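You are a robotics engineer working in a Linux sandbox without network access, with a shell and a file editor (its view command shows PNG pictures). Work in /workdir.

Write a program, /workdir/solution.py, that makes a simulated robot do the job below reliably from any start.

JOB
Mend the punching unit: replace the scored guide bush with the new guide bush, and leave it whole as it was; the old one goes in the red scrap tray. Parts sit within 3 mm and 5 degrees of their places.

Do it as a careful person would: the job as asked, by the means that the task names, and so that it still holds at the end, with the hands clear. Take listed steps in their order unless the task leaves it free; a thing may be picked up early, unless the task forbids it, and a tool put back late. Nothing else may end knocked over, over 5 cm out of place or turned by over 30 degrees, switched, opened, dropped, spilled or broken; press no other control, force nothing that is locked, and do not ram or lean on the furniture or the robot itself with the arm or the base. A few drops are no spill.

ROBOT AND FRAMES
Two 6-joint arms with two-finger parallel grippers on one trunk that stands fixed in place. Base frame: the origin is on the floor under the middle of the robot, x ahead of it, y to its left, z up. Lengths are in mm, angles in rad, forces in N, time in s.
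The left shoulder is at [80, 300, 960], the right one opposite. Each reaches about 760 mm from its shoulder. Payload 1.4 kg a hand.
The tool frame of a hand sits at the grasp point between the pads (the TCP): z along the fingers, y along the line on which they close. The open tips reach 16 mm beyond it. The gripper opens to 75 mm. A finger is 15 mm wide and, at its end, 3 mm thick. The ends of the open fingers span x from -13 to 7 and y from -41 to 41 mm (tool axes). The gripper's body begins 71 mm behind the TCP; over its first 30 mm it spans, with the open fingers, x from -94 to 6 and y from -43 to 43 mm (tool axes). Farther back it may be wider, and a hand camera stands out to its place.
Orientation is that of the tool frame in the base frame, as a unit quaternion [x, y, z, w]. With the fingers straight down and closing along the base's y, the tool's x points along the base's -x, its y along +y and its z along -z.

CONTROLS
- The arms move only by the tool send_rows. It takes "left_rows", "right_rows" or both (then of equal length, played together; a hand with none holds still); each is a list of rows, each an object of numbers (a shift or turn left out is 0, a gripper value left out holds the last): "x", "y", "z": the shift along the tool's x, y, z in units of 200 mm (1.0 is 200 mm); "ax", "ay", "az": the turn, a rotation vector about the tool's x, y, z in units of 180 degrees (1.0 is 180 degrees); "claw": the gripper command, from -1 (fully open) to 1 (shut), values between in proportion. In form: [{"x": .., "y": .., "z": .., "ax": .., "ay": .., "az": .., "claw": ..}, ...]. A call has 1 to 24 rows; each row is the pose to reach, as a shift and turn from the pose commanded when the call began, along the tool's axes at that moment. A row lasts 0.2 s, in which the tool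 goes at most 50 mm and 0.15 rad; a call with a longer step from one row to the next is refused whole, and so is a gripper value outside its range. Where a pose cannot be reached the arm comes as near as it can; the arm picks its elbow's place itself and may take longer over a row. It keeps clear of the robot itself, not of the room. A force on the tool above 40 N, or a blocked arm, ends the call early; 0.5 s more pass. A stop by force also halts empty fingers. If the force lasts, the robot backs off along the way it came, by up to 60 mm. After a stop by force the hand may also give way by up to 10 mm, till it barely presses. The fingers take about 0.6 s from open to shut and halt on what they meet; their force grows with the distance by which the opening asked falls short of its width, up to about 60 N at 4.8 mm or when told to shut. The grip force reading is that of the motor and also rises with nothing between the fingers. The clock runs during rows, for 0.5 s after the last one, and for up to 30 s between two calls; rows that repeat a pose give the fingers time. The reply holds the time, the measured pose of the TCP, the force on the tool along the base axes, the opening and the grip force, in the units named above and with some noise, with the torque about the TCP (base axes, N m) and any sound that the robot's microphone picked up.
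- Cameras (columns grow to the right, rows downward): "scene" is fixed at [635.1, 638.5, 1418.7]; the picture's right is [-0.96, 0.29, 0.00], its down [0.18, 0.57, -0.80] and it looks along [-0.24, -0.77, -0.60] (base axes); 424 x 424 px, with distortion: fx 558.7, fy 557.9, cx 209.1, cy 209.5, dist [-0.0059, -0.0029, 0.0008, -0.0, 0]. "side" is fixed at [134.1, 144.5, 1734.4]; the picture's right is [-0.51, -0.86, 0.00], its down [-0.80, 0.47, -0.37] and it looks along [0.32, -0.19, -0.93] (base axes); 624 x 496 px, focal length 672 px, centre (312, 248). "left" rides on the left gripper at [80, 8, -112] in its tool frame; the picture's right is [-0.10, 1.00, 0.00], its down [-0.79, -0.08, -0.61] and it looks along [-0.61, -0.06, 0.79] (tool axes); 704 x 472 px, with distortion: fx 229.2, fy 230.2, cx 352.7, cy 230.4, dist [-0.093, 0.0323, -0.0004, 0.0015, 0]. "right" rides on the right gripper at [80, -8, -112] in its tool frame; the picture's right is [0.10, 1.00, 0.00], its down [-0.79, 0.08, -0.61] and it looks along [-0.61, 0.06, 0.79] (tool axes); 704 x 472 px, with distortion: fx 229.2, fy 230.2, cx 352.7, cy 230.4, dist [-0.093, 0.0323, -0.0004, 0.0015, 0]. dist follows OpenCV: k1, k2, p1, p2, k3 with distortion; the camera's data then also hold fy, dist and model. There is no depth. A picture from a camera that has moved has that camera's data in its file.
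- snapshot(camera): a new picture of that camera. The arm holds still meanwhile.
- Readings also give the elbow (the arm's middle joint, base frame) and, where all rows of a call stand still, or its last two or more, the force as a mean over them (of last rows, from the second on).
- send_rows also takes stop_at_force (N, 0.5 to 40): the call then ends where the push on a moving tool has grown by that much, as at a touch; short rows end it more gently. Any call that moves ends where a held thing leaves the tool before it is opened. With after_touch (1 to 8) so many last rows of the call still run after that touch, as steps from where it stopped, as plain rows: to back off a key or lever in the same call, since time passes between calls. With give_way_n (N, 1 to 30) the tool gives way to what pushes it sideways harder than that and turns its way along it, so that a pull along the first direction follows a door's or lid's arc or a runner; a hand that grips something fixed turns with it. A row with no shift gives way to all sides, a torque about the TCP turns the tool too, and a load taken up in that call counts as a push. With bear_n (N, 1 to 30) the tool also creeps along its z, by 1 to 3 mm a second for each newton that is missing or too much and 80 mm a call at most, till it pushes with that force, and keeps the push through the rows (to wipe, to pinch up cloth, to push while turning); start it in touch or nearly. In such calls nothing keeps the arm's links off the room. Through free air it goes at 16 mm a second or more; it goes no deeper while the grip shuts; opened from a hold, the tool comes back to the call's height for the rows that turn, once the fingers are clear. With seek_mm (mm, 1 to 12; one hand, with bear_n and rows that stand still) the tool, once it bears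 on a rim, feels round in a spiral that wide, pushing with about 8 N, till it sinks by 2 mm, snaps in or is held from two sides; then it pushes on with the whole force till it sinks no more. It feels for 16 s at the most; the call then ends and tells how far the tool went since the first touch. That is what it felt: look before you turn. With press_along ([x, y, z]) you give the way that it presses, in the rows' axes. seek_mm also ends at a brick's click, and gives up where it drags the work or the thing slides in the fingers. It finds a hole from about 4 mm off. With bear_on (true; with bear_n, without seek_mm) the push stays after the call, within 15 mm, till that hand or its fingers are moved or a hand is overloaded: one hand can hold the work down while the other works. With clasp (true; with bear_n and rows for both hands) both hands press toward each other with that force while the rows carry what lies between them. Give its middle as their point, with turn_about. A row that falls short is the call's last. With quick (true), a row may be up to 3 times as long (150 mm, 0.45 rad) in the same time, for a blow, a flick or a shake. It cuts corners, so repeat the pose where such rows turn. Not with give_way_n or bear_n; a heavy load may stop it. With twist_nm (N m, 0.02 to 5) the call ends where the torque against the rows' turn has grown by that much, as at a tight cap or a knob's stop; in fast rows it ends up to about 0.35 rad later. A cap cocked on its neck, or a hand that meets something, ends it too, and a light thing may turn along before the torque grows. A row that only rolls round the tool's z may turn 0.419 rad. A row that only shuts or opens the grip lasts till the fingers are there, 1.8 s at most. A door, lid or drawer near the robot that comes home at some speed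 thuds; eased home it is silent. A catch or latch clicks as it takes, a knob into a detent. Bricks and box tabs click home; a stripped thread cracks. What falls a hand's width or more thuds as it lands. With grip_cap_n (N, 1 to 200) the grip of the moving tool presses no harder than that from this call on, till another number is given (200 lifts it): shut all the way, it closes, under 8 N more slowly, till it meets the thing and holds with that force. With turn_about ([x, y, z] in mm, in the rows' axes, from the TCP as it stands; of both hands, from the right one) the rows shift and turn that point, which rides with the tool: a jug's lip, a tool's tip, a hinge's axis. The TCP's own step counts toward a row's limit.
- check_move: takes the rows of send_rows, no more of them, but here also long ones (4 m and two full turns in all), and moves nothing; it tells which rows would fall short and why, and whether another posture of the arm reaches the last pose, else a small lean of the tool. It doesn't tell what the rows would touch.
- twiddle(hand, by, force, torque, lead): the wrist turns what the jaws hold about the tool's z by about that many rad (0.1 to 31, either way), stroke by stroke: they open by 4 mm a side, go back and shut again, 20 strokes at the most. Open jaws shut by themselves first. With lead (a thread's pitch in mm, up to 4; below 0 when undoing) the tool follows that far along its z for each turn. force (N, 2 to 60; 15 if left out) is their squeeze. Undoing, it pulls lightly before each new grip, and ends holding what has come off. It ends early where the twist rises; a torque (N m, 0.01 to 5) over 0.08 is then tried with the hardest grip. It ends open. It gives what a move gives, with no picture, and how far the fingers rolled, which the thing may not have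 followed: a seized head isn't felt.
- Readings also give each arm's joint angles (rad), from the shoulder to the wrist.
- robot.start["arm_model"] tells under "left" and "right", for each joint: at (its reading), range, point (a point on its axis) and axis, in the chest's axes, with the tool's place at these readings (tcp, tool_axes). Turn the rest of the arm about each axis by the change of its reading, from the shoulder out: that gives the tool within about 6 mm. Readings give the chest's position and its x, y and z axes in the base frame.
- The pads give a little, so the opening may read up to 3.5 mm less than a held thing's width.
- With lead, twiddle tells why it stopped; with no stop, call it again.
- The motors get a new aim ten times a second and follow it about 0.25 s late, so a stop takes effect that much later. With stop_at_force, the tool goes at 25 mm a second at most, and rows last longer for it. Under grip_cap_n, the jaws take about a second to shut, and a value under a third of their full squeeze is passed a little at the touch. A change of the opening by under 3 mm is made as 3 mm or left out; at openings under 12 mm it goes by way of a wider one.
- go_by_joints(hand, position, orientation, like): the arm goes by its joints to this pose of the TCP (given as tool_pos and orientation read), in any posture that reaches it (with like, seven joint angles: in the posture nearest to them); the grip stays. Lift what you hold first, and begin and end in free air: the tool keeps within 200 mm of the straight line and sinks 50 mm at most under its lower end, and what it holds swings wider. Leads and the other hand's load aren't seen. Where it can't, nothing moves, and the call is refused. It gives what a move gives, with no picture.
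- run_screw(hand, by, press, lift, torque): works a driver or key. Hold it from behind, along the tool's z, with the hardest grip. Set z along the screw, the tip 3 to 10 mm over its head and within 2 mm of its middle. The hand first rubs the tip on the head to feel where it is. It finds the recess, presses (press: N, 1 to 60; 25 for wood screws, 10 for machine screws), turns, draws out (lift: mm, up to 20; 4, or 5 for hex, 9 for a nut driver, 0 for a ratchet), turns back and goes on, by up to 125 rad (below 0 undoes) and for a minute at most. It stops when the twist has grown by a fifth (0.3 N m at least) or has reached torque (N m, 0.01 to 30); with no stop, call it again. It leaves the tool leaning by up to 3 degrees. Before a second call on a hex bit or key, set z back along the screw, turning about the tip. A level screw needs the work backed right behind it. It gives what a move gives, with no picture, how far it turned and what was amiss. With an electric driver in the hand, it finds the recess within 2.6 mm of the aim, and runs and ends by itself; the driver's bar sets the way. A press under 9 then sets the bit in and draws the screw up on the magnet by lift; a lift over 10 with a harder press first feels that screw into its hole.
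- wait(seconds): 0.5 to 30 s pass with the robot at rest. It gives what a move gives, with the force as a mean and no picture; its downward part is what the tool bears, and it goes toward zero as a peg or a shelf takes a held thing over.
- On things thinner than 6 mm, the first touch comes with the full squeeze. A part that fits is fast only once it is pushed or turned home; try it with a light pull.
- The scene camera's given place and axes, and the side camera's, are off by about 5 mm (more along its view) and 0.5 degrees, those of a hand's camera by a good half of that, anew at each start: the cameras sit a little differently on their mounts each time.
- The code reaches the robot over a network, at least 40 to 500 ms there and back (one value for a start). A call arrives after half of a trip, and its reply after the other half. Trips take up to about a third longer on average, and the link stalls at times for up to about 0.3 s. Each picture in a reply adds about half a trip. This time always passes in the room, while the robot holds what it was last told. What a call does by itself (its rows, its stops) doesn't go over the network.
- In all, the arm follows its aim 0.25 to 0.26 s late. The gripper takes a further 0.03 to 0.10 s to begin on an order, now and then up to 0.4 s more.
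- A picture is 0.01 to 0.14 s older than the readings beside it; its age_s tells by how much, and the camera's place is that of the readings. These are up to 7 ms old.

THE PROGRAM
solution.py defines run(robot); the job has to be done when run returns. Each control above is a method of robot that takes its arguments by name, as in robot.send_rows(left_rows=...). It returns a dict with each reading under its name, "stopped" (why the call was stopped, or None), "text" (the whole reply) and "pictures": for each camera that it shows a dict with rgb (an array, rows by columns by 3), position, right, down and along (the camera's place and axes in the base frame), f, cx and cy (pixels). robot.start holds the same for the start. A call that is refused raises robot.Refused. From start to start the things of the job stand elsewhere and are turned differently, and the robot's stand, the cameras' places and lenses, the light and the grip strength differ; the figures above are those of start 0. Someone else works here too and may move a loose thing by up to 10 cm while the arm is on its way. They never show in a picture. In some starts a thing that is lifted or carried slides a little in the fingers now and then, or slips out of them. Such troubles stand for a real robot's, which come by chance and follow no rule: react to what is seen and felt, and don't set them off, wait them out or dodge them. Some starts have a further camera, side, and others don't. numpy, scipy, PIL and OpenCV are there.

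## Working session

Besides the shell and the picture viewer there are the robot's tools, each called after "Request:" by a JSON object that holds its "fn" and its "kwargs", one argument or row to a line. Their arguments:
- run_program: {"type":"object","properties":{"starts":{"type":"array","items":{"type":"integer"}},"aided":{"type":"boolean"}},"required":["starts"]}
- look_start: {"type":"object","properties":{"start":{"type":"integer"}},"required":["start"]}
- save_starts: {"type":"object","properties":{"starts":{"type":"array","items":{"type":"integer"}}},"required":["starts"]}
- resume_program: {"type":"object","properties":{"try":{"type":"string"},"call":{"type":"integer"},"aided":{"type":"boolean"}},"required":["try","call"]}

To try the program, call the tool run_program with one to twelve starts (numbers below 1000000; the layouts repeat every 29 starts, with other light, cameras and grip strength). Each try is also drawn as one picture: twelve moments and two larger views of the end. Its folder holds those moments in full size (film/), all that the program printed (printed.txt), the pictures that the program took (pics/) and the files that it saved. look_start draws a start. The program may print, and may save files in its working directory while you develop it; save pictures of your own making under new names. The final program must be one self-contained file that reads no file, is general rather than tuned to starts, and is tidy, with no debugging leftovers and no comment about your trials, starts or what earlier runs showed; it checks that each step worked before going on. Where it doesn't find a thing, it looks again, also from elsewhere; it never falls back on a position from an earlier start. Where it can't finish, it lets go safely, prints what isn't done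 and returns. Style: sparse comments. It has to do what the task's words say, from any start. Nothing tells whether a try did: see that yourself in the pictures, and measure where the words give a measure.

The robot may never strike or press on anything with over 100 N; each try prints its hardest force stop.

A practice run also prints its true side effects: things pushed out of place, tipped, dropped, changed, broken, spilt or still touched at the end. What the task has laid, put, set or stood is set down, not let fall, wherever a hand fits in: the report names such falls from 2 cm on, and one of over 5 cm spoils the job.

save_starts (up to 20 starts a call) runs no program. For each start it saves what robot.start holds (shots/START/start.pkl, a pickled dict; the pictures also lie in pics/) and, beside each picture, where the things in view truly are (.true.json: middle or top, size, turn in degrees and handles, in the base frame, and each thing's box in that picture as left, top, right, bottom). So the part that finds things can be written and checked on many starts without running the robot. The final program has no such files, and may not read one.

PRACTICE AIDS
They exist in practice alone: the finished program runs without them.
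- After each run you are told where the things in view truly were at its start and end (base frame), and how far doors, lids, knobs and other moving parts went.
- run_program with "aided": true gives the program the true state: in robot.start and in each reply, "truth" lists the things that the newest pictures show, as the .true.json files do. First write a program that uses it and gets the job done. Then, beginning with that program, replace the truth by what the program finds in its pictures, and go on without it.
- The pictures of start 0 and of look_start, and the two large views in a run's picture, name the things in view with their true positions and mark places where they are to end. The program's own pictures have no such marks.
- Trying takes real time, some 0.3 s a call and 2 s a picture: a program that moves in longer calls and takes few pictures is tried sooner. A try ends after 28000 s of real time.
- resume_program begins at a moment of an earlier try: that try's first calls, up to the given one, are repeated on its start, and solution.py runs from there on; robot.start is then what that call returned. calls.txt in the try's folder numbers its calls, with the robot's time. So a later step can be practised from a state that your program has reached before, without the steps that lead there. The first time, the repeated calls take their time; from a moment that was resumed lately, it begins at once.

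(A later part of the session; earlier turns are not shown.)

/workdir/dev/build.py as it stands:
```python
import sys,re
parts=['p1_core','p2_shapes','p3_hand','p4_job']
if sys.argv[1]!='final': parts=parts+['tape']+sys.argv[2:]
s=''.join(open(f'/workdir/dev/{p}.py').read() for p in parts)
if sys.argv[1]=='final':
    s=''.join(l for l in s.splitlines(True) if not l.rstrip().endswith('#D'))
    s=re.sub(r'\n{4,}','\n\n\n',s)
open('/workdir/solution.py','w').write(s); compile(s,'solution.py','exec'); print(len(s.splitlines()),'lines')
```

Request:
{"fn": "run_program", "kwargs": {
  "starts": [134,135,136,137,138,139,140,141,142,143,144,145]
}}

```text
start 134: the program ran to its end; ended at 570 s after 392 calls; force stops 0; side effects: none; picture: runs/055_start134/film.png
truly, at the start (base frame, mm): guide bush middle [628.0, 225.0, 767.0], turned -8.0 degrees; stripper spring middle [534.0, 220.0, 849.0], turned -45.0 degrees; spring collar middle [534.0, 220.0, 871.0], turned -45.0 degrees; headed punch middle [534.0, 220.0, 838.0], turned -45.0 degrees; scored guide bush middle [534.0, 220.0, 811.0], turned -45.0 degrees; red scrap tray top [370.0, 370.0, 744.0], turned -45.0 degrees; green plug gauge middle [245.0, 461.0, 773.0], turned -45.0 degrees; red plug gauge middle [279.0, 495.0, 773.0], turned -45.0 degrees; scrap tray middle [370.0, 370.0, 754.0], turned -45.0 degrees; white plug gauge middle [231.0, 509.0, 773.0], turned -45.0 degrees; blue plug gauge middle [197.0, 475.0, 773.0], turned -45.0 degrees; yellow plug gauge middle [264.0, 543.0, 773.0], turned -45.0 degrees; gauge block middle [246.0, 494.0, 751.0], turned -45.0 degrees; punching unit frame middle [495.0, 259.0, 781.0], turned -45.0 degrees; door middle [298.0, -511.0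, 999.0], turned to 0.0 degrees (shut 0.0, open 100.0); leaflet middle [666.0, 383.0, 873.0], turned -45.0 degrees
truly, at the end (base frame, mm): guide bush middle [533.0, 220.0, 811.0], turned 64.0 degrees; stripper spring middle [533.0, 219.0, 849.0], turned -47.0 degrees; spring collar middle [533.0, 220.0, 871.0], turned -14.0 degrees; headed punch middle [533.0, 220.0, 838.0], turned -16.0 degrees; scored guide bush middle [333.0, 359.0, 771.0], turned -23.0 degrees; red scrap tray top [370.0, 370.0, 744.0], turned -45.0 degrees; door middle [298.0, -511.0, 999.0], turned to 0.0 degrees (shut 0.0, open 100.0); punching unit frame middle [495.0, 259.0, 781.0], turned -45.0 degrees; scrap tray middle [370.0, 370.0, 754.0], turned -45.0 degrees; tool block middle [585.0, 139.0, 755.0], turned -45.0 degrees; leaflet middle [666.0, 383.0, 873.0], turned -45.0 degrees; green plug gauge middle [245.0, 461.0, 773.0], turned -45.0 degrees; red plug gauge middle [279.0, 495.0, 773.0], turned -45.0 degrees; blue plug gauge middle [197.0, 475.0, 773.0], turned -45.0 degrees; white plug gauge middle [231.0, 509.0, 773.0], turned -45.0 degrees; gauge block middle [246.0, 494.0, 751.0], turned -45.0 degrees
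truly, parts that move: door turns from 0 (shut) to 100 (open) degrees: 0 at the start, 0 to 0 on the way, 0 at the end

start 135: the program ran to its end; ended at 510 s after 307 calls; force stops 0; side effects: none; picture: runs/055_start135/film.png
truly, at the start (base frame, mm): guide bush middle [517.0, -304.0, 767.0], turned 101.0 degrees; stripper spring middle [483.0, -122.0, 849.0], turned -90.0 degrees; spring collar middle [483.0, -122.0, 871.0], turned -90.0 degrees; headed punch middle [483.0, -122.0, 838.0], turned -90.0 degrees; scored guide bush middle [483.0, -122.0, 811.0], turned -90.0 degrees; red scrap tray top [473.0, 100.0, 744.0], turned -90.0 degrees; blue plug gauge middle [425.0, 297.0, 773.0], turned -90.0 degrees; green plug gauge middle [449.0, 253.0, 773.0], turned -90.0 degrees; white plug gauge middle [473.0, 297.0, 773.0], turned -90.0 degrees; tool block middle [463.0, -215.0, 755.0], turned -90.0 degrees; red plug gauge middle [497.0, 253.0, 773.0], turned -90.0 degrees; gauge block middle [473.0, 275.0, 751.0], turned -90.0 degrees; yellow plug gauge middle [521.0, 297.0, 773.0], turned -90.0 degrees; stamped bracket middle [417.0, 470.0, 751.0], turned -90.0 degrees; punching unit frame middle [483.0, -66.0, 781.0], turned -90.0 degrees; scrap tray middle [473.0, 100.0, 754.0], turned -90.0 degrees
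truly, at the end (base frame, mm): guide bush middle [483.0, -122.0, 811.0], turned 129.0 degrees; stripper spring middle [483.0, -123.0, 849.0], turned -88.0 degrees; spring collar middle [482.0, -122.0, 871.0], turned -122.0 degrees; headed punch middle [483.0, -122.0, 838.0], turned -108.0 degrees; scored guide bush middle [442.0, 84.0, 771.0], turned -60.0 degrees; red scrap tray top [473.0, 100.0, 744.0], turned -90.0 degrees; tool block middle [463.0, -215.0, 755.0], turned -90.0 degrees; blue plug gauge middle [425.0, 297.0, 773.0], turned -90.0 degrees; punching unit frame middle [483.0, -67.0, 781.0], turned -90.0 degrees; green plug gauge middle [449.0, 253.0, 773.0], turned -90.0 degrees; white plug gauge middle [473.0, 297.0, 773.0], turned -90.0 degrees; red plug gauge middle [497.0, 253.0, 773.0], turned -90.0 degrees; gauge block middle [473.0, 275.0, 751.0], turned -90.0 degrees; yellow plug gauge middle [521.0, 297.0, 773.0], turned -90.0 degrees; stamped bracket middle [417.0, 470.0, 751.0], turned -90.0 degrees; leaflet middle [678.0, -146.0, 873.0], turned -86.0 degrees

start 136: the program ran to its end; ended at 374 s after 287 calls; force stops 0; side effects: none; picture: runs/055_start136/film.png
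truly, at the start (base frame, mm): guide bush middle [422.0, -298.0, 767.0], turned 178.0 degrees; stripper spring middle [483.0, -122.0, 849.0], turned -90.0 degrees; spring collar middle [483.0, -122.0, 871.0], turned -90.0 degrees; headed punch middle [483.0, -122.0, 838.0], turned -90.0 degrees; scored guide bush middle [483.0, -122.0, 811.0], turned -90.0 degrees; red scrap tray top [473.0, 100.0, 744.0], turned -90.0 degrees; tool block middle [463.0, -215.0, 755.0], turned -90.0 degrees; scrap tray middle [473.0, 100.0, 754.0], turned -90.0 degrees; punching unit frame middle [483.0, -66.0, 781.0], turned -90.0 degrees; green plug gauge middle [449.0, 253.0, 773.0], turned -90.0 degrees; blue plug gauge middle [425.0, 297.0, 773.0], turned -90.0 degrees; red plug gauge middle [497.0, 253.0, 773.0], turned -90.0 degrees; white plug gauge middle [473.0, 297.0, 773.0], turned -90.0 degrees; gauge block middle [473.0, 275.0, 751.0], turned -90.0 degrees; yellow plug gauge middle [521.0, 297.0, 773.0], turned -90.0 degrees; leaflet middle [682.0, -151.0, 873.0], turned -90.0 degrees
truly, at the end (base frame, mm): guide bush middle [483.0, -122.0, 811.0], turned -140.0 degrees; stripper spring middle [482.0, -123.0, 850.0], turned -90.0 degrees; spring collar middle [482.0, -123.0, 872.0], turned -89.0 degrees; headed punch middle [482.0, -123.0, 839.0], turned -86.0 degrees; scored guide bush middle [440.0, 81.0, 771.0], turned -66.0 degrees; red scrap tray top [473.0, 100.0, 744.0], turned -90.0 degrees; tool block middle [463.0, -215.0, 755.0], turned -90.0 degrees; blue plug gauge middle [425.0, 297.0, 773.0], turned -90.0 degrees; punching unit frame middle [483.0, -67.0, 781.0], turned -90.0 degrees; green plug gauge middle [449.0, 253.0, 773.0], turned -90.0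 degrees; white plug gauge middle [473.0, 297.0, 773.0], turned -90.0 degrees; red plug gauge middle [497.0, 253.0, 773.0], turned -90.0 degrees; gauge block middle [473.0, 275.0, 751.0], turned -90.0 degrees; yellow plug gauge middle [521.0, 297.0, 773.0], turned -90.0 degrees; stamped bracket middle [417.0, 470.0, 751.0], turned -90.0 degrees; leaflet middle [682.0, -151.0, 873.0], turned -90.0 degrees

start 137: the program ran to its end; ended at 483 s after 322 calls; force stops 0; side effects: none; picture: runs/055_start137/film.png
truly, at the start (base frame, mm): guide bush middle [459.0, -302.0, 767.0], turned -117.0 degrees; stripper spring middle [483.0, -122.0, 849.0], turned -90.0 degrees; spring collar middle [483.0, -122.0, 871.0], turned -90.0 degrees; headed punch middle [483.0, -122.0, 838.0], turned -90.0 degrees; scored guide bush middle [483.0, -122.0, 811.0], turned -90.0 degrees; red scrap tray top [473.0, 100.0, 744.0], turned -90.0 degrees; blue plug gauge middle [425.0, 297.0, 773.0], turned -90.0 degrees; green plug gauge middle [449.0, 253.0, 773.0], turned -90.0 degrees; white plug gauge middle [473.0, 297.0, 773.0], turned -90.0 degrees; tool block middle [463.0, -215.0, 755.0], turned -90.0 degrees; red plug gauge middle [497.0, 253.0, 773.0], turned -90.0 degrees; gauge block middle [473.0, 275.0, 751.0], turned -90.0 degrees; yellow plug gauge middle [521.0, 297.0, 773.0], turned -90.0 degrees; stamped bracket middle [417.0, 470.0, 751.0], turned -90.0 degrees; punching unit frame middle [483.0, -66.0, 781.0], turned -90.0 degrees; scrap tray middle [473.0, 100.0, 754.0], turned -90.0 degrees
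truly, at the end (base frame, mm): guide bush middle [483.0, -122.0, 811.0], turned -90.0 degrees; stripper spring middle [483.0, -122.0, 849.0], turned -85.0 degrees; spring collar middle [482.0, -122.0, 871.0], turned -90.0 degrees; headed punch middle [483.0, -122.0, 838.0], turned -87.0 degrees; scored guide bush middle [446.0, 84.0, 771.0], turned -61.0 degrees; red scrap tray top [473.0, 100.0, 744.0], turned -90.0 degrees; tool block middle [462.0, -214.0, 755.0], turned -90.0 degrees; punching unit frame middle [483.0, -67.0, 781.0], turned -90.0 degrees; blue plug gauge middle [425.0, 297.0, 773.0], turned -90.0 degrees; green plug gauge middle [449.0, 253.0, 773.0], turned -90.0 degrees; white plug gauge middle [473.0, 297.0, 773.0], turned -90.0 degrees; red plug gauge middle [497.0, 253.0, 773.0], turned -90.0 degrees; gauge block middle [473.0, 275.0, 751.0], turned -90.0 degrees; yellow plug gauge middle [521.0, 297.0, 773.0], turned -90.0 degrees; stamped bracket middle [417.0, 470.0, 751.0], turned -90.0 degrees; leaflet middle [673.0, -139.0, 873.0], turned -92.0 degrees

start 138: the program ran to its end; ended at 426 s after 332 calls; force stops 0; side effects: none; picture: runs/055_start138/film.png
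truly, at the start (base frame, mm): guide bush middle [394.0, -358.0, 767.0], turned 154.0 degrees; stripper spring middle [483.0, -172.0, 849.0], turned -90.0 degrees; spring collar middle [483.0, -172.0, 871.0], turned -90.0 degrees; headed punch middle [483.0, -172.0, 838.0], turned -90.0 degrees; scored guide bush middle [483.0, -172.0, 811.0], turned -90.0 degrees; red scrap tray top [473.0, 50.0, 744.0], turned -90.0 degrees; blue plug gauge middle [425.0, 247.0, 773.0], turned -90.0 degrees; tool block middle [463.0, -265.0, 755.0], turned -90.0 degrees; green plug gauge middle [449.0, 203.0, 773.0], turned -90.0 degrees; white plug gauge middle [473.0, 247.0, 773.0], turned -90.0 degrees; stamped bracket middle [417.0, 420.0, 751.0], turned -90.0 degrees; red plug gauge middle [497.0, 203.0, 773.0], turned -90.0 degrees; punching unit frame middle [483.0, -116.0, 781.0], turned -90.0 degrees; gauge block middle [473.0, 225.0, 751.0], turned -90.0 degrees; yellow plug gauge middle [521.0, 247.0, 773.0], turned -90.0 degrees; scrap tray middle [473.0, 50.0, 754.0], turned -90.0 degrees
truly, at the end (base frame, mm): guide bush middle [483.0, -172.0, 811.0], turned -176.0 degrees; stripper spring middle [483.0, -173.0, 849.0], turned -91.0 degrees; spring collar middle [482.0, -173.0, 871.0], turned -89.0 degrees; headed punch middle [482.0, -172.0, 838.0], turned -94.0 degrees; scored guide bush middle [442.0, 30.0, 771.0], turned -65.0 degrees; red scrap tray top [473.0, 50.0, 744.0], turned -90.0 degrees; punching unit frame middle [483.0, -116.0, 781.0], turned -90.0 degrees; tool block middle [463.0, -265.0, 755.0], turned -90.0 degrees; blue plug gauge middle [425.0, 247.0, 773.0], turned -90.0 degrees; green plug gauge middle [449.0, 203.0, 773.0], turned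 -90.0 degrees; white plug gauge middle [473.0, 247.0, 773.0], turned -90.0 degrees; stamped bracket middle [417.0, 420.0, 751.0], turned -90.0 degrees; red plug gauge middle [497.0, 203.0, 773.0], turned -90.0 degrees; gauge block middle [473.0, 225.0, 751.0], turned -90.0 degrees; yellow plug gauge middle [521.0, 247.0, 773.0], turned -90.0 degrees; leaflet middle [696.0, -172.0, 873.0], turned -90.0 degrees

start 139: the program ran to its end; ended at 414 s after 316 calls; force stops 0; side effects: none; picture: runs/055_start139/film.png
truly, at the start (base frame, mm): guide bush middle [404.0, -158.0, 767.0], turned 174.0 degrees; stripper spring middle [483.0, -122.0, 849.0], turned -90.0 degrees; spring collar middle [483.0, -122.0, 871.0], turned -90.0 degrees; headed punch middle [483.0, -122.0, 838.0], turned -90.0 degrees; scored guide bush middle [483.0, -122.0, 811.0], turned -90.0 degrees; red scrap tray top [473.0, 100.0, 744.0], turned -90.0 degrees; tool block middle [463.0, -215.0, 755.0], turned -90.0 degrees; punching unit frame middle [483.0, -66.0, 781.0], turned -90.0 degrees; scrap tray middle [473.0, 100.0, 754.0], turned -90.0 degrees; green plug gauge middle [449.0, 253.0, 773.0], turned -90.0 degrees; blue plug gauge middle [425.0, 297.0, 773.0], turned -90.0 degrees; red plug gauge middle [497.0, 253.0, 773.0], turned -90.0 degrees; white plug gauge middle [473.0, 297.0, 773.0], turned -90.0 degrees; gauge block middle [473.0, 275.0, 751.0], turned -90.0 degrees; yellow plug gauge middle [521.0, 297.0, 773.0], turned -90.0 degrees; leaflet middle [665.0, -18.0, 873.0], turned -92.0 degrees
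truly, at the end (base frame, mm): guide bush middle [483.0, -122.0, 812.0], turned 172.0 degrees; stripper spring middle [483.0, -122.0, 849.0], turned -85.0 degrees; spring collar middle [482.0, -122.0, 871.0], turned -48.0 degrees; headed punch middle [483.0, -122.0, 838.0], turned -43.0 degrees; scored guide bush middle [443.0, 83.0, 771.0], turned -60.0 degrees; red scrap tray top [473.0, 100.0, 744.0], turned -90.0 degrees; tool block middle [462.0, -215.0, 755.0], turned -90.0 degrees; blue plug gauge middle [425.0, 297.0, 773.0], turned -90.0 degrees; punching unit frame middle [483.0, -66.0, 781.0], turned -90.0 degrees; green plug gauge middle [449.0, 253.0, 773.0], turned -90.0 degrees; white plug gauge middle [473.0, 297.0, 773.0], turned -90.0 degrees; red plug gauge middle [497.0, 253.0, 773.0], turned -90.0 degrees; gauge block middle [473.0, 275.0, 751.0], turned -90.0 degrees; yellow plug gauge middle [521.0, 297.0, 773.0], turned -90.0 degrees; stamped bracket middle [417.0, 470.0, 751.0], turned -90.0 degrees; leaflet middle [665.0, -18.0, 873.0], turned -92.0 degrees

start 140: the program ran to its end; ended at 487 s after 319 calls; force stops 0; side effects: none; picture: runs/055_start140/film.png
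truly, at the start (base frame, mm): guide bush middle [439.0, -325.0, 767.0], turned 14.0 degrees; stripper spring middle [483.0, -122.0, 849.0], turned -90.0 degrees; spring collar middle [483.0, -122.0, 871.0], turned -90.0 degrees; headed punch middle [483.0, -122.0, 838.0], turned -90.0 degrees; scored guide bush middle [483.0, -122.0, 811.0], turned -90.0 degrees; red scrap tray top [473.0, 100.0, 744.0], turned -90.0 degrees; blue plug gauge middle [425.0, 297.0, 773.0], turned -90.0 degrees; green plug gauge middle [449.0, 253.0, 773.0], turned -90.0 degrees; white plug gauge middle [473.0, 297.0, 773.0], turned -90.0 degrees; tool block middle [463.0, -215.0, 755.0], turned -90.0 degrees; red plug gauge middle [497.0, 253.0, 773.0], turned -90.0 degrees; gauge block middle [473.0, 275.0, 751.0], turned -90.0 degrees; yellow plug gauge middle [521.0, 297.0, 773.0], turned -90.0 degrees; stamped bracket middle [417.0, 470.0, 751.0], turned -90.0 degrees; punching unit frame middle [483.0, -66.0, 781.0], turned -90.0 degrees; scrap tray middle [473.0, 100.0, 754.0], turned -90.0 degrees
truly, at the end (base frame, mm): guide bush middle [483.0, -122.0, 811.0], turned 40.0 degrees; stripper spring middle [483.0, -123.0, 850.0], turned -89.0 degrees; spring collar middle [482.0, -122.0, 872.0], turned -88.0 degrees; headed punch middle [482.0, -122.0, 839.0], turned -86.0 degrees; scored guide bush middle [440.0, 84.0, 771.0], turned -61.0 degrees; red scrap tray top [473.0, 100.0, 744.0], turned -90.0 degrees; tool block middle [463.0, -215.0, 755.0], turned -90.0 degrees; blue plug gauge middle [425.0, 297.0, 773.0], turned -90.0 degrees; punching unit frame middle [483.0, -66.0, 781.0], turned -90.0 degrees; green plug gauge middle [449.0, 253.0, 773.0], turned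 -90.0 degrees; white plug gauge middle [473.0, 297.0, 773.0], turned -90.0 degrees; red plug gauge middle [497.0, 253.0, 773.0], turned -90.0 degrees; gauge block middle [473.0, 275.0, 751.0], turned -90.0 degrees; yellow plug gauge middle [521.0, 297.0, 773.0], turned -90.0 degrees; stamped bracket middle [417.0, 470.0, 751.0], turned -90.0 degrees; scrap tray middle [473.0, 100.0, 754.0], turned -90.0 degrees

start 141: the program ran to its end; ended at 601 s after 411 calls; force stops 0; side effects: none; picture: runs/055_start141/film.png
truly, at the start (base frame, mm): guide bush middle [417.0, -249.0, 767.0], turned 159.0 degrees; stripper spring middle [483.0, -122.0, 849.0], turned -90.0 degrees; spring collar middle [483.0, -122.0, 871.0], turned -90.0 degrees; headed punch middle [483.0, -122.0, 838.0], turned -90.0 degrees; scored guide bush middle [483.0, -122.0, 811.0], turned -90.0 degrees; red scrap tray top [473.0, 100.0, 744.0], turned -90.0 degrees; blue plug gauge middle [425.0, 297.0, 773.0], turned -90.0 degrees; green plug gauge middle [449.0, 253.0, 773.0], turned -90.0 degrees; white plug gauge middle [473.0, 297.0, 773.0], turned -90.0 degrees; red plug gauge middle [497.0, 253.0, 773.0], turned -90.0 degrees; gauge block middle [473.0, 275.0, 751.0], turned -90.0 degrees; tool block middle [493.0, -249.0, 755.0], turned -96.0 degrees; yellow plug gauge middle [521.0, 297.0, 773.0], turned -90.0 degrees; punching unit frame middle [483.0, -66.0, 781.0], turned -90.0 degrees; stamped bracket middle [417.0, 470.0, 751.0], turned -90.0 degrees; scrap tray middle [473.0, 100.0, 754.0], turned -90.0 degrees
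truly, at the end (base frame, mm): guide bush middle [483.0, -122.0, 812.0], turned 171.0 degrees; stripper spring middle [533.0, -112.0, 755.0], turned 131.0 degrees; spring collar middle [525.0, -252.0, 775.0], turned -107.0 degrees; headed punch middle [524.0, -251.0, 798.0], turned -106.0 degrees; scored guide bush middle [442.0, 81.0, 771.0], turned -60.0 degrees; red scrap tray top [473.0, 100.0, 744.0], turned -90.0 degrees; leaflet middle [692.0, -82.0, 873.0], turned -90.0 degrees; punching unit frame middle [483.0, -67.0, 781.0], turned -90.0 degrees; tool block middle [493.0, -249.0, 755.0], turned -96.0 degrees; blue plug gauge middle [425.0, 297.0, 773.0], turned -90.0 degrees; green plug gauge middle [449.0, 253.0, 773.0], turned -90.0 degrees; scrap tray middle [473.0, 100.0, 754.0], turned -90.0 degrees; white plug gauge middle [473.0, 297.0, 773.0], turned -90.0 degrees; red plug gauge middle [497.0, 253.0, 773.0], turned -90.0 degrees; gauge block middle [473.0, 275.0, 751.0], turned -90.0 degrees; yellow plug gauge middle [521.0, 297.0, 773.0], turned -90.0 degrees
Trouble: the spring lies where it can't be gripped
Not done: put back the spring; put back the punch and its collar

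start 142: the program ran to its end; ended at 370 s after 298 calls; force stops 0; side effects: none; picture: runs/055_start142/film.png
truly, at the start (base frame, mm): guide bush middle [415.0, -130.0, 767.0], turned 41.0 degrees; stripper spring middle [483.0, -122.0, 849.0], turned -90.0 degrees; spring collar middle [483.0, -122.0, 871.0], turned -90.0 degrees; headed punch middle [483.0, -122.0, 838.0], turned -90.0 degrees; scored guide bush middle [483.0, -122.0, 811.0], turned -90.0 degrees; red scrap tray top [473.0, 100.0, 744.0], turned -90.0 degrees; blue plug gauge middle [425.0, 297.0, 773.0], turned -90.0 degrees; green plug gauge middle [449.0, 253.0, 773.0], turned -90.0 degrees; white plug gauge middle [473.0, 297.0, 773.0], turned -90.0 degrees; red plug gauge middle [497.0, 253.0, 773.0], turned -90.0 degrees; gauge block middle [473.0, 275.0, 751.0], turned -90.0 degrees; tool block middle [463.0, -215.0, 755.0], turned -90.0 degrees; yellow plug gauge middle [521.0, 297.0, 773.0], turned -90.0 degrees; punching unit frame middle [483.0, -66.0, 781.0], turned -90.0 degrees; stamped bracket middle [417.0, 470.0, 751.0], turned -90.0 degrees; scrap tray middle [473.0, 100.0, 754.0], turned -90.0 degrees
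truly, at the end (base frame, mm): guide bush middle [483.0, -122.0, 811.0], turned 53.0 degrees; stripper spring middle [482.0, -123.0, 849.0], turned -90.0 degrees; spring collar middle [482.0, -123.0, 871.0], turned -87.0 degrees; headed punch middle [482.0, -122.0, 838.0], turned -92.0 degrees; scored guide bush middle [442.0, 82.0, 771.0], turned -65.0 degrees; red scrap tray top [473.0, 100.0, 744.0], turned -90.0 degrees; tool block middle [462.0, -216.0, 755.0], turned -90.0 degrees; blue plug gauge middle [425.0, 297.0, 773.0], turned -90.0 degrees; punching unit frame middle [483.0, -67.0, 781.0], turned -90.0 degrees; green plug gauge middle [449.0, 253.0, 773.0], turned -90.0 degrees; white plug gauge middle [473.0, 297.0, 773.0], turned -90.0 degrees; red plug gauge middle [497.0, 253.0, 773.0], turned -90.0 degrees; gauge block middle [473.0, 275.0, 751.0], turned -90.0 degrees; yellow plug gauge middle [521.0, 297.0, 773.0], turned -90.0 degrees; stamped bracket middle [417.0, 470.0, 751.0], turned -90.0 degrees; leaflet middle [689.0, -121.0, 873.0], turned -88.0 degrees

start 143: the program ran to its end; ended at 1316 s after 1008 calls; force stops 0; side effects: none; picture: runs/055_start143/film.png
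truly, at the start (base frame, mm): guide bush middle [527.0, 255.0, 767.0], turned -63.0 degrees; stripper spring middle [463.0, 220.0, 849.0], turned -45.0 degrees; spring collar middle [463.0, 220.0, 871.0], turned -45.0 degrees; headed punch middle [463.0, 220.0, 838.0], turned -45.0 degrees; scored guide bush middle [463.0, 220.0, 811.0], turned -45.0 degrees; red scrap tray top [299.0, 370.0, 744.0], turned -45.0 degrees; scrap tray middle [299.0, 370.0, 754.0], turned -45.0 degrees; green plug gauge middle [174.0, 461.0, 773.0], turned -45.0 degrees; red plug gauge middle [208.0, 495.0, 773.0], turned -45.0 degrees; punching unit frame middle [424.0, 259.0, 781.0], turned -45.0 degrees; door middle [228.0, -511.0, 999.0], turned to 0.0 degrees (shut 0.0, open 100.0); blue plug gauge middle [126.0, 475.0, 773.0], turned -45.0 degrees; white plug gauge middle [160.0, 509.0, 773.0], turned -45.0 degrees; gauge block middle [175.0, 494.0, 751.0], turned -45.0 degrees; yellow plug gauge middle [194.0, 543.0, 773.0], turned -45.0 degrees; leaflet middle [619.0, 355.0, 873.0], turned -45.0 degrees
truly, at the end (base frame, mm): guide bush middle [463.0, 220.0, 811.0], turned -83.0 degrees; stripper spring middle [464.0, 221.0, 849.0], turned -48.0 degrees; spring collar middle [491.0, 118.0, 776.0], turned -39.0 degrees; headed punch middle [488.0, 120.0, 798.0], turned 57.0 degrees; scored guide bush middle [266.0, 361.0, 771.0], turned 0.0 degrees; red scrap tray top [299.0, 370.0, 744.0], turned -45.0 degrees; tool block middle [514.0, 141.0, 755.0], turned -44.0 degrees; punching unit frame middle [424.0, 259.0, 781.0], turned -45.0 degrees; door middle [228.0, -511.0, 999.0], turned to 0.0 degrees (shut 0.0, open 100.0); leaflet middle [620.0, 359.0, 873.0],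 turned -46.0 degrees; scrap tray middle [299.0, 370.0, 754.0], turned -45.0 degrees
truly, parts that move: door turns from 0 (shut) to 100 (open) degrees: 0 at the start, 0 to 0 on the way, 0 at the end
Trouble: the punch would not go into the bush
Not done: put back the punch and its collar

start 144: the program ran to its end; ended at 381 s after 313 calls; force stops 0; side effects: none; picture: runs/055_start144/film.png
truly, at the start (base frame, mm): guide bush middle [363.0, -137.0, 767.0], turned 87.0 degrees; stripper spring middle [483.0, -122.0, 849.0], turned -90.0 degrees; spring collar middle [483.0, -122.0, 871.0], turned -90.0 degrees; headed punch middle [483.0, -122.0, 838.0], turned -90.0 degrees; scored guide bush middle [483.0, -122.0, 811.0], turned -90.0 degrees; red scrap tray top [473.0, 100.0, 744.0], turned -90.0 degrees; tool block middle [463.0, -215.0, 755.0], turned -90.0 degrees; punching unit frame middle [483.0, -66.0, 781.0], turned -90.0 degrees; scrap tray middle [473.0, 100.0, 754.0], turned -90.0 degrees; green plug gauge middle [449.0, 253.0, 773.0], turned -90.0 degrees; blue plug gauge middle [425.0, 297.0, 773.0], turned -90.0 degrees; red plug gauge middle [497.0, 253.0, 773.0], turned -90.0 degrees; white plug gauge middle [473.0, 297.0, 773.0], turned -90.0 degrees; gauge block middle [473.0, 275.0, 751.0], turned -90.0 degrees; yellow plug gauge middle [521.0, 297.0, 773.0], turned -90.0 degrees
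truly, at the end (base frame, mm): guide bush middle [483.0, -122.0, 812.0], turned 80.0 degrees; stripper spring middle [483.0, -122.0, 849.0], turned -89.0 degrees; spring collar middle [482.0, -122.0, 871.0], turned -89.0 degrees; headed punch middle [483.0, -122.0, 838.0], turned -88.0 degrees; scored guide bush middle [441.0, 80.0, 771.0], turned -67.0 degrees; red scrap tray top [473.0, 100.0, 744.0], turned -90.0 degrees; blue plug gauge middle [425.0, 297.0, 773.0], turned -90.0 degrees; tool block middle [463.0, -215.0, 755.0], turned -90.0 degrees; punching unit frame middle [483.0, -67.0, 781.0], turned -90.0 degrees; green plug gauge middle [449.0, 253.0, 773.0], turned -90.0 degrees; white plug gauge middle [473.0, 297.0, 773.0], turned -90.0 degrees; red plug gauge middle [497.0, 253.0, 773.0], turned -90.0 degrees; gauge block middle [473.0, 275.0, 751.0], turned -90.0 degrees; yellow plug gauge middle [521.0, 297.0, 773.0], turned -90.0 degrees; stamped bracket middle [417.0, 470.0, 751.0], turned -90.0 degrees; scrap tray middle [473.0, 100.0, 754.0], turned -90.0 degrees

start 145: the program ran to its end; ended at 419 s after 294 calls; force stops 0; side effects: none; picture: runs/055_start145/film.png
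truly, at the start (base frame, mm): guide bush middle [415.0, -159.0, 767.0], turned -17.0 degrees; stripper spring middle [483.0, -122.0, 849.0], turned -90.0 degrees; spring collar middle [483.0, -122.0, 871.0], turned -90.0 degrees; headed punch middle [483.0, -122.0, 838.0], turned -90.0 degrees; scored guide bush middle [483.0, -122.0, 811.0], turned -90.0 degrees; red scrap tray top [473.0, 100.0, 744.0], turned -90.0 degrees; tool block middle [463.0, -215.0, 755.0], turned -90.0 degrees; punching unit frame middle [483.0, -66.0, 781.0], turned -90.0 degrees; scrap tray middle [473.0, 100.0, 754.0], turned -90.0 degrees; green plug gauge middle [449.0, 253.0, 773.0], turned -90.0 degrees; blue plug gauge middle [425.0, 297.0, 773.0], turned -90.0 degrees; red plug gauge middle [497.0, 253.0, 773.0], turned -90.0 degrees; white plug gauge middle [473.0, 297.0, 773.0], turned -90.0 degrees; gauge block middle [473.0, 275.0, 751.0], turned -90.0 degrees; leaflet middle [678.0, -166.0, 873.0], turned -92.0 degrees; yellow plug gauge middle [521.0, 297.0, 773.0], turned -90.0 degrees
truly, at the end (base frame, mm): guide bush middle [482.0, -123.0, 811.0], turned -19.0 degrees; stripper spring middle [482.0, -123.0, 849.0], turned -90.0 degrees; spring collar middle [482.0, -123.0, 871.0], turned -88.0 degrees; headed punch middle [482.0, -123.0, 838.0], turned -88.0 degrees; scored guide bush middle [447.0, 85.0, 771.0], turned -67.0 degrees; red scrap tray top [473.0, 100.0, 744.0], turned -90.0 degrees; tool block middle [462.0, -215.0, 755.0], turned -90.0 degrees; punching unit frame middle [483.0, -66.0, 781.0], turned -90.0 degrees; blue plug gauge middle [425.0, 297.0, 773.0], turned -90.0 degrees; green plug gauge middle [449.0, 253.0, 773.0], turned -90.0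 degrees; white plug gauge middle [473.0, 297.0, 773.0], turned -90.0 degrees; red plug gauge middle [497.0, 253.0, 773.0], turned -90.0 degrees; gauge block middle [473.0, 275.0, 751.0], turned -90.0 degrees; yellow plug gauge middle [521.0, 297.0, 773.0], turned -90.0 degrees; stamped bracket middle [417.0, 470.0, 751.0], turned -90.0 degrees; leaflet middle [678.0, -166.0, 873.0], turned -92.0 degrees
```

```bash
cd /workdir; cp solution.py dev/old/fallback_055.py; mkdir -p dev/old/ctx13a; cp dev/p[1-4]_*.py dev/old/ctx13a/; ls runs/055_start141 runs/055_start143; ls runs/055_start143/pics | wc -l; cat runs/055_start141/printed.txt | head; sed -n 1,5p runs/055_start143/calls.txt
```

```text
runs/055_start141:
calls.txt
film
film.png
pics
printed.txt
solution.py

runs/055_start143:
calls.txt
film
film.png
pics
printed.txt
solution.py
452
Trouble: the spring lies where it can't be gripped
Not done: put back the spring; put back the punch and its collar
1 2.0 s send_rows
2 4.9 s send_rows
3 5.2 s snapshot
4 21.9 s snapshot
5 50.8 s send_rows
```

View /workdir/runs/055_start141/film.png

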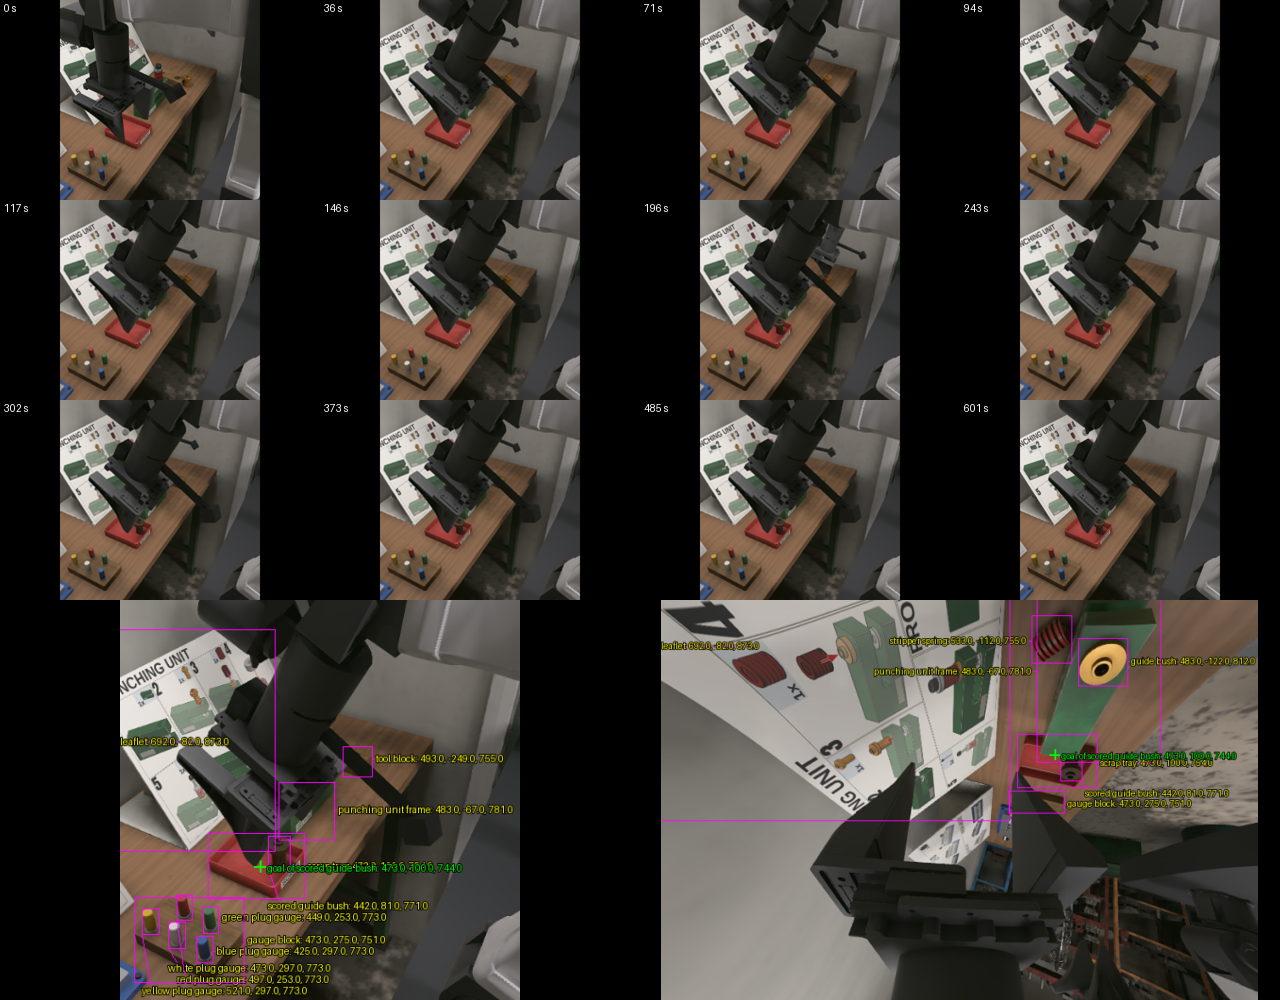

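View /workdir/runs/055_start143/film.png

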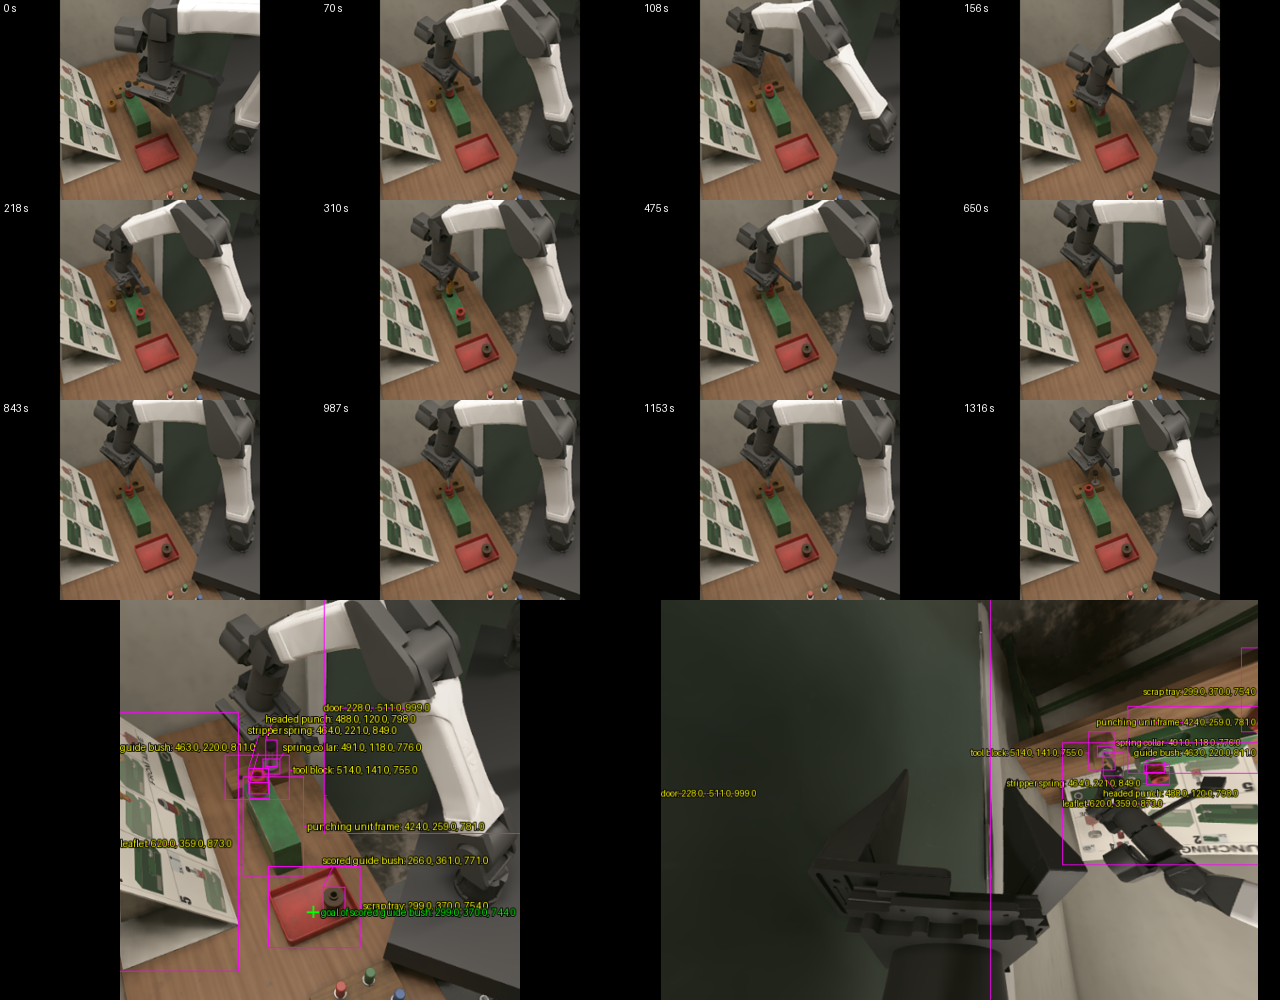

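```bash
cd /workdir; python3 dev/build.py dev; cat dev/show.py; cat dev/sum.py; cat dev/full.py; cat dev/lib.py
```

```text
1828 lines
exec(open('/workdir/dev/lib.py').read())
NAME={'punch':('spring collar',85),'spring':('stripper spring',17),'scored bush':('scored guide bush',27.5),'new bush':('guide bush',27.5)}
def f(v): return '('+' '.join(f'{x:.1f}' for x in np.ravel(v))+')'
def fmt(n): return ' '.join(f(x) if isinstance(x,np.ndarray) else str(x) for x in n)
run=sys.argv[1]; a,b=(int(sys.argv[2]),int(sys.argv[3])) if len(sys.argv)>3 else (0,9999); sends='s' in sys.argv[4:]
k=-1; T={}; call=0
for l in load(run):
    if l[0]=='send':
        call+=1
        if sends and a<=k<b: r=l[2]; s=l[1]; print(f"      c{call} n{l[7]} t{r['clock']:.0f} tcp{f(l[5][0])} lag{f(vec(*r[s+'_tool_pos'])-l[3])} F{f(r[s+'_ft_force'])} Mz{r[s+'_moment'][2]} g{r[s+'_finger_gap']} {r['stopped'] or ''}", l[6] and list(l[6]) or '')
        elif l[2]['stopped'] or 'out of reach' in l[2]['text']:
            if a<=k<b: print('   STOP',call,l[2]['stopped'],[x for x in l[2]['text'].split('\n') if 'reach' in x])
    elif l[0]=='look':
        k+=1; call+=1; T=truth(l,T); d=l[4]
        if not a<=k<b: continue
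        t=f"{k} c{call} {l[1]} {d['share']:.2f}/{d['count']} tcp{f(d['tcp'])} g{d['gap']:.1f}"
        if d['held']:
            R,p=d['things'][d['held']]; t+=f" part{f(p)} tilt{f(np.degrees(R[:2,2]))}"
            n,h=NAME[d['held']]
            if n in truth(l) and 'punching unit frame' in T: t+=f" err{f(p+R[:,2]*h-toW(T,n)[0])} T{T[n].get('tilt')}"
        print(t,'|'.join(fmt(n) for n in d['notes']))
    elif l[0] in('rub','wring'):
        if a<=k<b: print(f(l[2])+(f'F{l[3]:.0f}' if l[0]=='wring' else ''),end=' ')
    elif l[0] not in('mount',) and a<=k<b: print('  ',fmt(l[:2]),*[f(np.r_[x[0],np.degrees(x[1:])]) if l[0]=='plan' else f(x) if isinstance(x,np.ndarray) else x for x in l[2:]])
exec(open('/workdir/dev/lib.py').read())
NAME={'collar':('spring collar',5),'punch':('headed punch',52),'spring':('stripper spring',17),'scored bush':('scored guide bush',27.5),'new bush':('guide bush',27.5)}
def f(v): return '('+' '.join(f'{x:.0f}' for x in np.ravel(v))+')'
for run in sys.argv[1:]:
    run=run.rstrip('/').split('/')[-1]; print('==',run,open(f'/workdir/runs/{run}/printed.txt').read()[-300:].replace('\n',' | ')); T={}; k=-1; call=0; notes=[]
    for l in load(run):
        if l[0]=='look':
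            k+=1; call+=1; T=truth(l,T); notes=[n for n in l[4]['notes'] if n[0]=='any']
            if not l[4]['share']>.62 and l[1]!='lookout': print(f'  {k} unplaced {l[1]} {l[4]["share"]:.2f}')
            if notes: 
                b=sorted(notes,key=lambda n:-n[2]-n[3]); o=[n for n in b if norm(n[4]-b[0][4])>12]
                print(f'  {k} any',*b[0][1:4],'other',*(o[0][1:4] if o else ''))
        elif l[0]=='send':
            call+=1
            if l[2]['stopped']: print('  STOP',l[2]['stopped'][:70])
        elif l[0]=='drop': print(f' {k} c{call} drop',l[1],f(l[2]))
        elif l[0]=='astray' and 'slipped' not in l[1]: print(f' {k} c{call}',l[1])
        elif l[0]=='turn': print('  turn',l[2],'at',round(l[3]),'sw/pitch',l[5],l[6],'->',f(l[7]),l[8],l[9])
        elif l[0]=='found':
            n,h=NAME[l[1]]; c=l[2]+h*l[3]
            print('  found',l[1],f(c),f't{np.degrees(np.arccos(np.clip(l[3][2],-1,1))):.0f}',*(['err',f(c-toW(T,n)[0]),'T',T[n].get('tilt')] if n in T else []))
exec(open('/workdir/dev/lib.py').read())
ims=[]
for a in sys.argv[1:]:
    run,idx=a.split(':'); L=looks(run)
    for i in map(int,idx.split(',')):
        pic=picture(L[i]); im=pic.img[::-1,::-1].clip(0,255); im=(255*(im/np.percentile(im,99.5)).clip(0,1)**.8).astype(np.uint8)[60:].copy()
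        cv2.putText(im,f'{run[-9:]} {i} {L[i][1]}',(4,16),0,.5,(0,255,255),1); ims.append(im)
sheet(ims,min(2,len(ims)))
import sys,pickle,time,glob
exec(''.join(open(f'/workdir/dev/{p}.py').read() for p in ('p1_core','p2_shapes','p3_hand')))
np.set_printoptions(precision=1,suppress=True,linewidth=200)
def load(run):
    return pickle.load(open(f'/workdir/runs/{run}/log.pkl','rb'))
def looks(run): return [l for l in load(run) if l[0]=='look']
def picture(l):
    d=l[4]; pic=Picture(l[2]['pictures'][d['side']]); pic.R,pic.t,pic.tcp,pic.axes,pic.eye=d['R'],d['t'],d['tcp'],d['axes'],d['eye']; pic.gap=d['gap']; return pic
def truth(l,known=None):
    T=dict(known or {}); T.update({t['name']:t for t in l[2].get('truth',[])}); return T
def toW(T,name):
    fr=T['punching unit frame']; yaw=rad(fr['yaw']+90); O=vec(*fr['centre'])-turn(yaw)@vec(0,55.5,41)
    return turn(-yaw)@(vec(*T[name]['centre'])-O),rad(T[name]['yaw']-fr['yaw'])
def crop(pic,C,w,S=400,label='',marks=()):
    c=pic.project(C); k=S/w*((C-pic.t)@pic.R[:,2])/230
    M=np.array([[-k,0,S/2+k*c[0]],[0,-k,S/2+k*c[1]]])
    a=cv2.warpAffine(pic.img,M,(S,S),flags=cv2.INTER_CUBIC); a=(255*(a.clip(0,255)/max(1,np.percentile(a,99.7))).clip(0,1)**0.8).astype(np.uint8).copy()
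    for P in marks:
        for u in pic.project(P)@M[:,:2].T+M[:,2]: cv2.circle(a,(int(u[0]),int(u[1])),1,(0,255,255),-1)
    cv2.putText(a,label,(4,16),0,.5,(0,255,255),1); return a
def sheet(ims,n=4):
    while len(ims)%n: ims.append(ims[0]*0)
    cv2.imwrite('/tmp/v.png',np.vstack([np.hstack(ims[i:i+n]) for i in range(0,len(ims),n)])[...,::-1])
```

Request:
{"fn": "run_program", "kwargs": {
  "starts": [141,143],
  "aided": true
}}

```text
start 141: the program ran to its end; ended at 382 s after 295 calls; force stops 0; side effects: none; picture: runs/056_start141/film.png
truly, at the start (base frame, mm): guide bush middle [417.0, -249.0, 767.0], turned 159.0 degrees; stripper spring middle [483.0, -122.0, 849.0], turned -90.0 degrees; spring collar middle [483.0, -122.0, 871.0], turned -90.0 degrees; headed punch middle [483.0, -122.0, 838.0], turned -90.0 degrees; scored guide bush middle [483.0, -122.0, 811.0], turned -90.0 degrees; red scrap tray top [473.0, 100.0, 744.0], turned -90.0 degrees; blue plug gauge middle [425.0, 297.0, 773.0], turned -90.0 degrees; green plug gauge middle [449.0, 253.0, 773.0], turned -90.0 degrees; white plug gauge middle [473.0, 297.0, 773.0], turned -90.0 degrees; red plug gauge middle [497.0, 253.0, 773.0], turned -90.0 degrees; gauge block middle [473.0, 275.0, 751.0], turned -90.0 degrees; tool block middle [493.0, -249.0, 755.0], turned -96.0 degrees; yellow plug gauge middle [521.0, 297.0, 773.0], turned -90.0 degrees; punching unit frame middle [483.0, -66.0, 781.0], turned -90.0 degrees; stamped bracket middle [417.0, 470.0, 751.0], turned -90.0 degrees; scrap tray middle [473.0, 100.0, 754.0], turned -90.0 degrees
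truly, at the end (base frame, mm): guide bush middle [483.0, -122.0, 811.0], turned 170.0 degrees; stripper spring middle [483.0, -123.0, 849.0], turned -86.0 degrees; spring collar middle [482.0, -122.0, 871.0], turned -89.0 degrees; headed punch middle [483.0, -122.0, 838.0], turned -89.0 degrees; scored guide bush middle [441.0, 83.0, 771.0], turned -60.0 degrees; red scrap tray top [473.0, 100.0, 744.0], turned -90.0 degrees; punching unit frame middle [483.0, -66.0, 781.0], turned -90.0 degrees; blue plug gauge middle [425.0, 297.0, 773.0], turned -90.0 degrees; tool block middle [493.0, -249.0, 755.0], turned -96.0 degrees; green plug gauge middle [449.0, 253.0, 773.0], turned -90.0 degrees; white plug gauge middle [473.0, 297.0, 773.0], turned -90.0 degrees; red plug gauge middle [497.0, 253.0, 773.0], turned -90.0 degrees; gauge block middle [473.0, 275.0, 751.0], turned -90.0 degrees; yellow plug gauge middle [521.0, 297.0, 773.0], turned -90.0 degrees; stamped bracket middle [417.0, 470.0, 751.0], turned -90.0 degrees; leaflet middle [691.0, -82.0, 873.0], turned -90.0 degrees

start 143: the program ran to its end; ended at 594 s after 357 calls; force stops 0; side effects: none; picture: runs/056_start143/film.png
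truly, at the start (base frame, mm): guide bush middle [527.0, 255.0, 767.0], turned -63.0 degrees; stripper spring middle [463.0, 220.0, 849.0], turned -45.0 degrees; spring collar middle [463.0, 220.0, 871.0], turned -45.0 degrees; headed punch middle [463.0, 220.0, 838.0], turned -45.0 degrees; scored guide bush middle [463.0, 220.0, 811.0], turned -45.0 degrees; red scrap tray top [299.0, 370.0, 744.0], turned -45.0 degrees; scrap tray middle [299.0, 370.0, 754.0], turned -45.0 degrees; green plug gauge middle [174.0, 461.0, 773.0], turned -45.0 degrees; red plug gauge middle [208.0, 495.0, 773.0], turned -45.0 degrees; punching unit frame middle [424.0, 259.0, 781.0], turned -45.0 degrees; door middle [228.0, -511.0, 999.0], turned to 0.0 degrees (shut 0.0, open 100.0); blue plug gauge middle [126.0, 475.0, 773.0], turned -45.0 degrees; white plug gauge middle [160.0, 509.0, 773.0], turned -45.0 degrees; gauge block middle [175.0, 494.0, 751.0], turned -45.0 degrees; yellow plug gauge middle [194.0, 543.0, 773.0], turned -45.0 degrees; leaflet middle [619.0, 355.0, 873.0], turned -45.0 degrees
truly, at the end (base frame, mm): guide bush middle [463.0, 220.0, 811.0], turned -90.0 degrees; stripper spring middle [463.0, 221.0, 849.0], turned -47.0 degrees; spring collar middle [462.0, 219.0, 871.0], turned -31.0 degrees; headed punch middle [463.0, 220.0, 838.0], turned -30.0 degrees; scored guide bush middle [277.0, 369.0, 771.0], turned 3.0 degrees; red scrap tray top [299.0, 370.0, 744.0], turned -45.0 degrees; door middle [228.0, -511.0, 999.0], turned to 0.0 degrees (shut 0.0, open 100.0); punching unit frame middle [424.0, 259.0, 781.0], turned -45.0 degrees; scrap tray middle [299.0, 370.0, 754.0], turned -45.0 degrees; tool block middle [514.0, 140.0, 755.0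], turned -45.0 degrees; green plug gauge middle [174.0, 461.0, 773.0], turned -45.0 degrees; leaflet middle [615.0, 363.0, 873.0], turned -48.0 degrees; red plug gauge middle [208.0, 495.0, 773.0], turned -45.0 degrees; blue plug gauge middle [126.0, 475.0, 773.0], turned -45.0 degrees; white plug gauge middle [160.0, 509.0, 773.0], turned -45.0 degrees; gauge block middle [175.0, 494.0, 751.0], turned -45.0 degrees
truly, parts that move: door turns from 0 (shut) to 100 (open) degrees: 0 at the start, 0 to 0 on the way, 0 at the end
```

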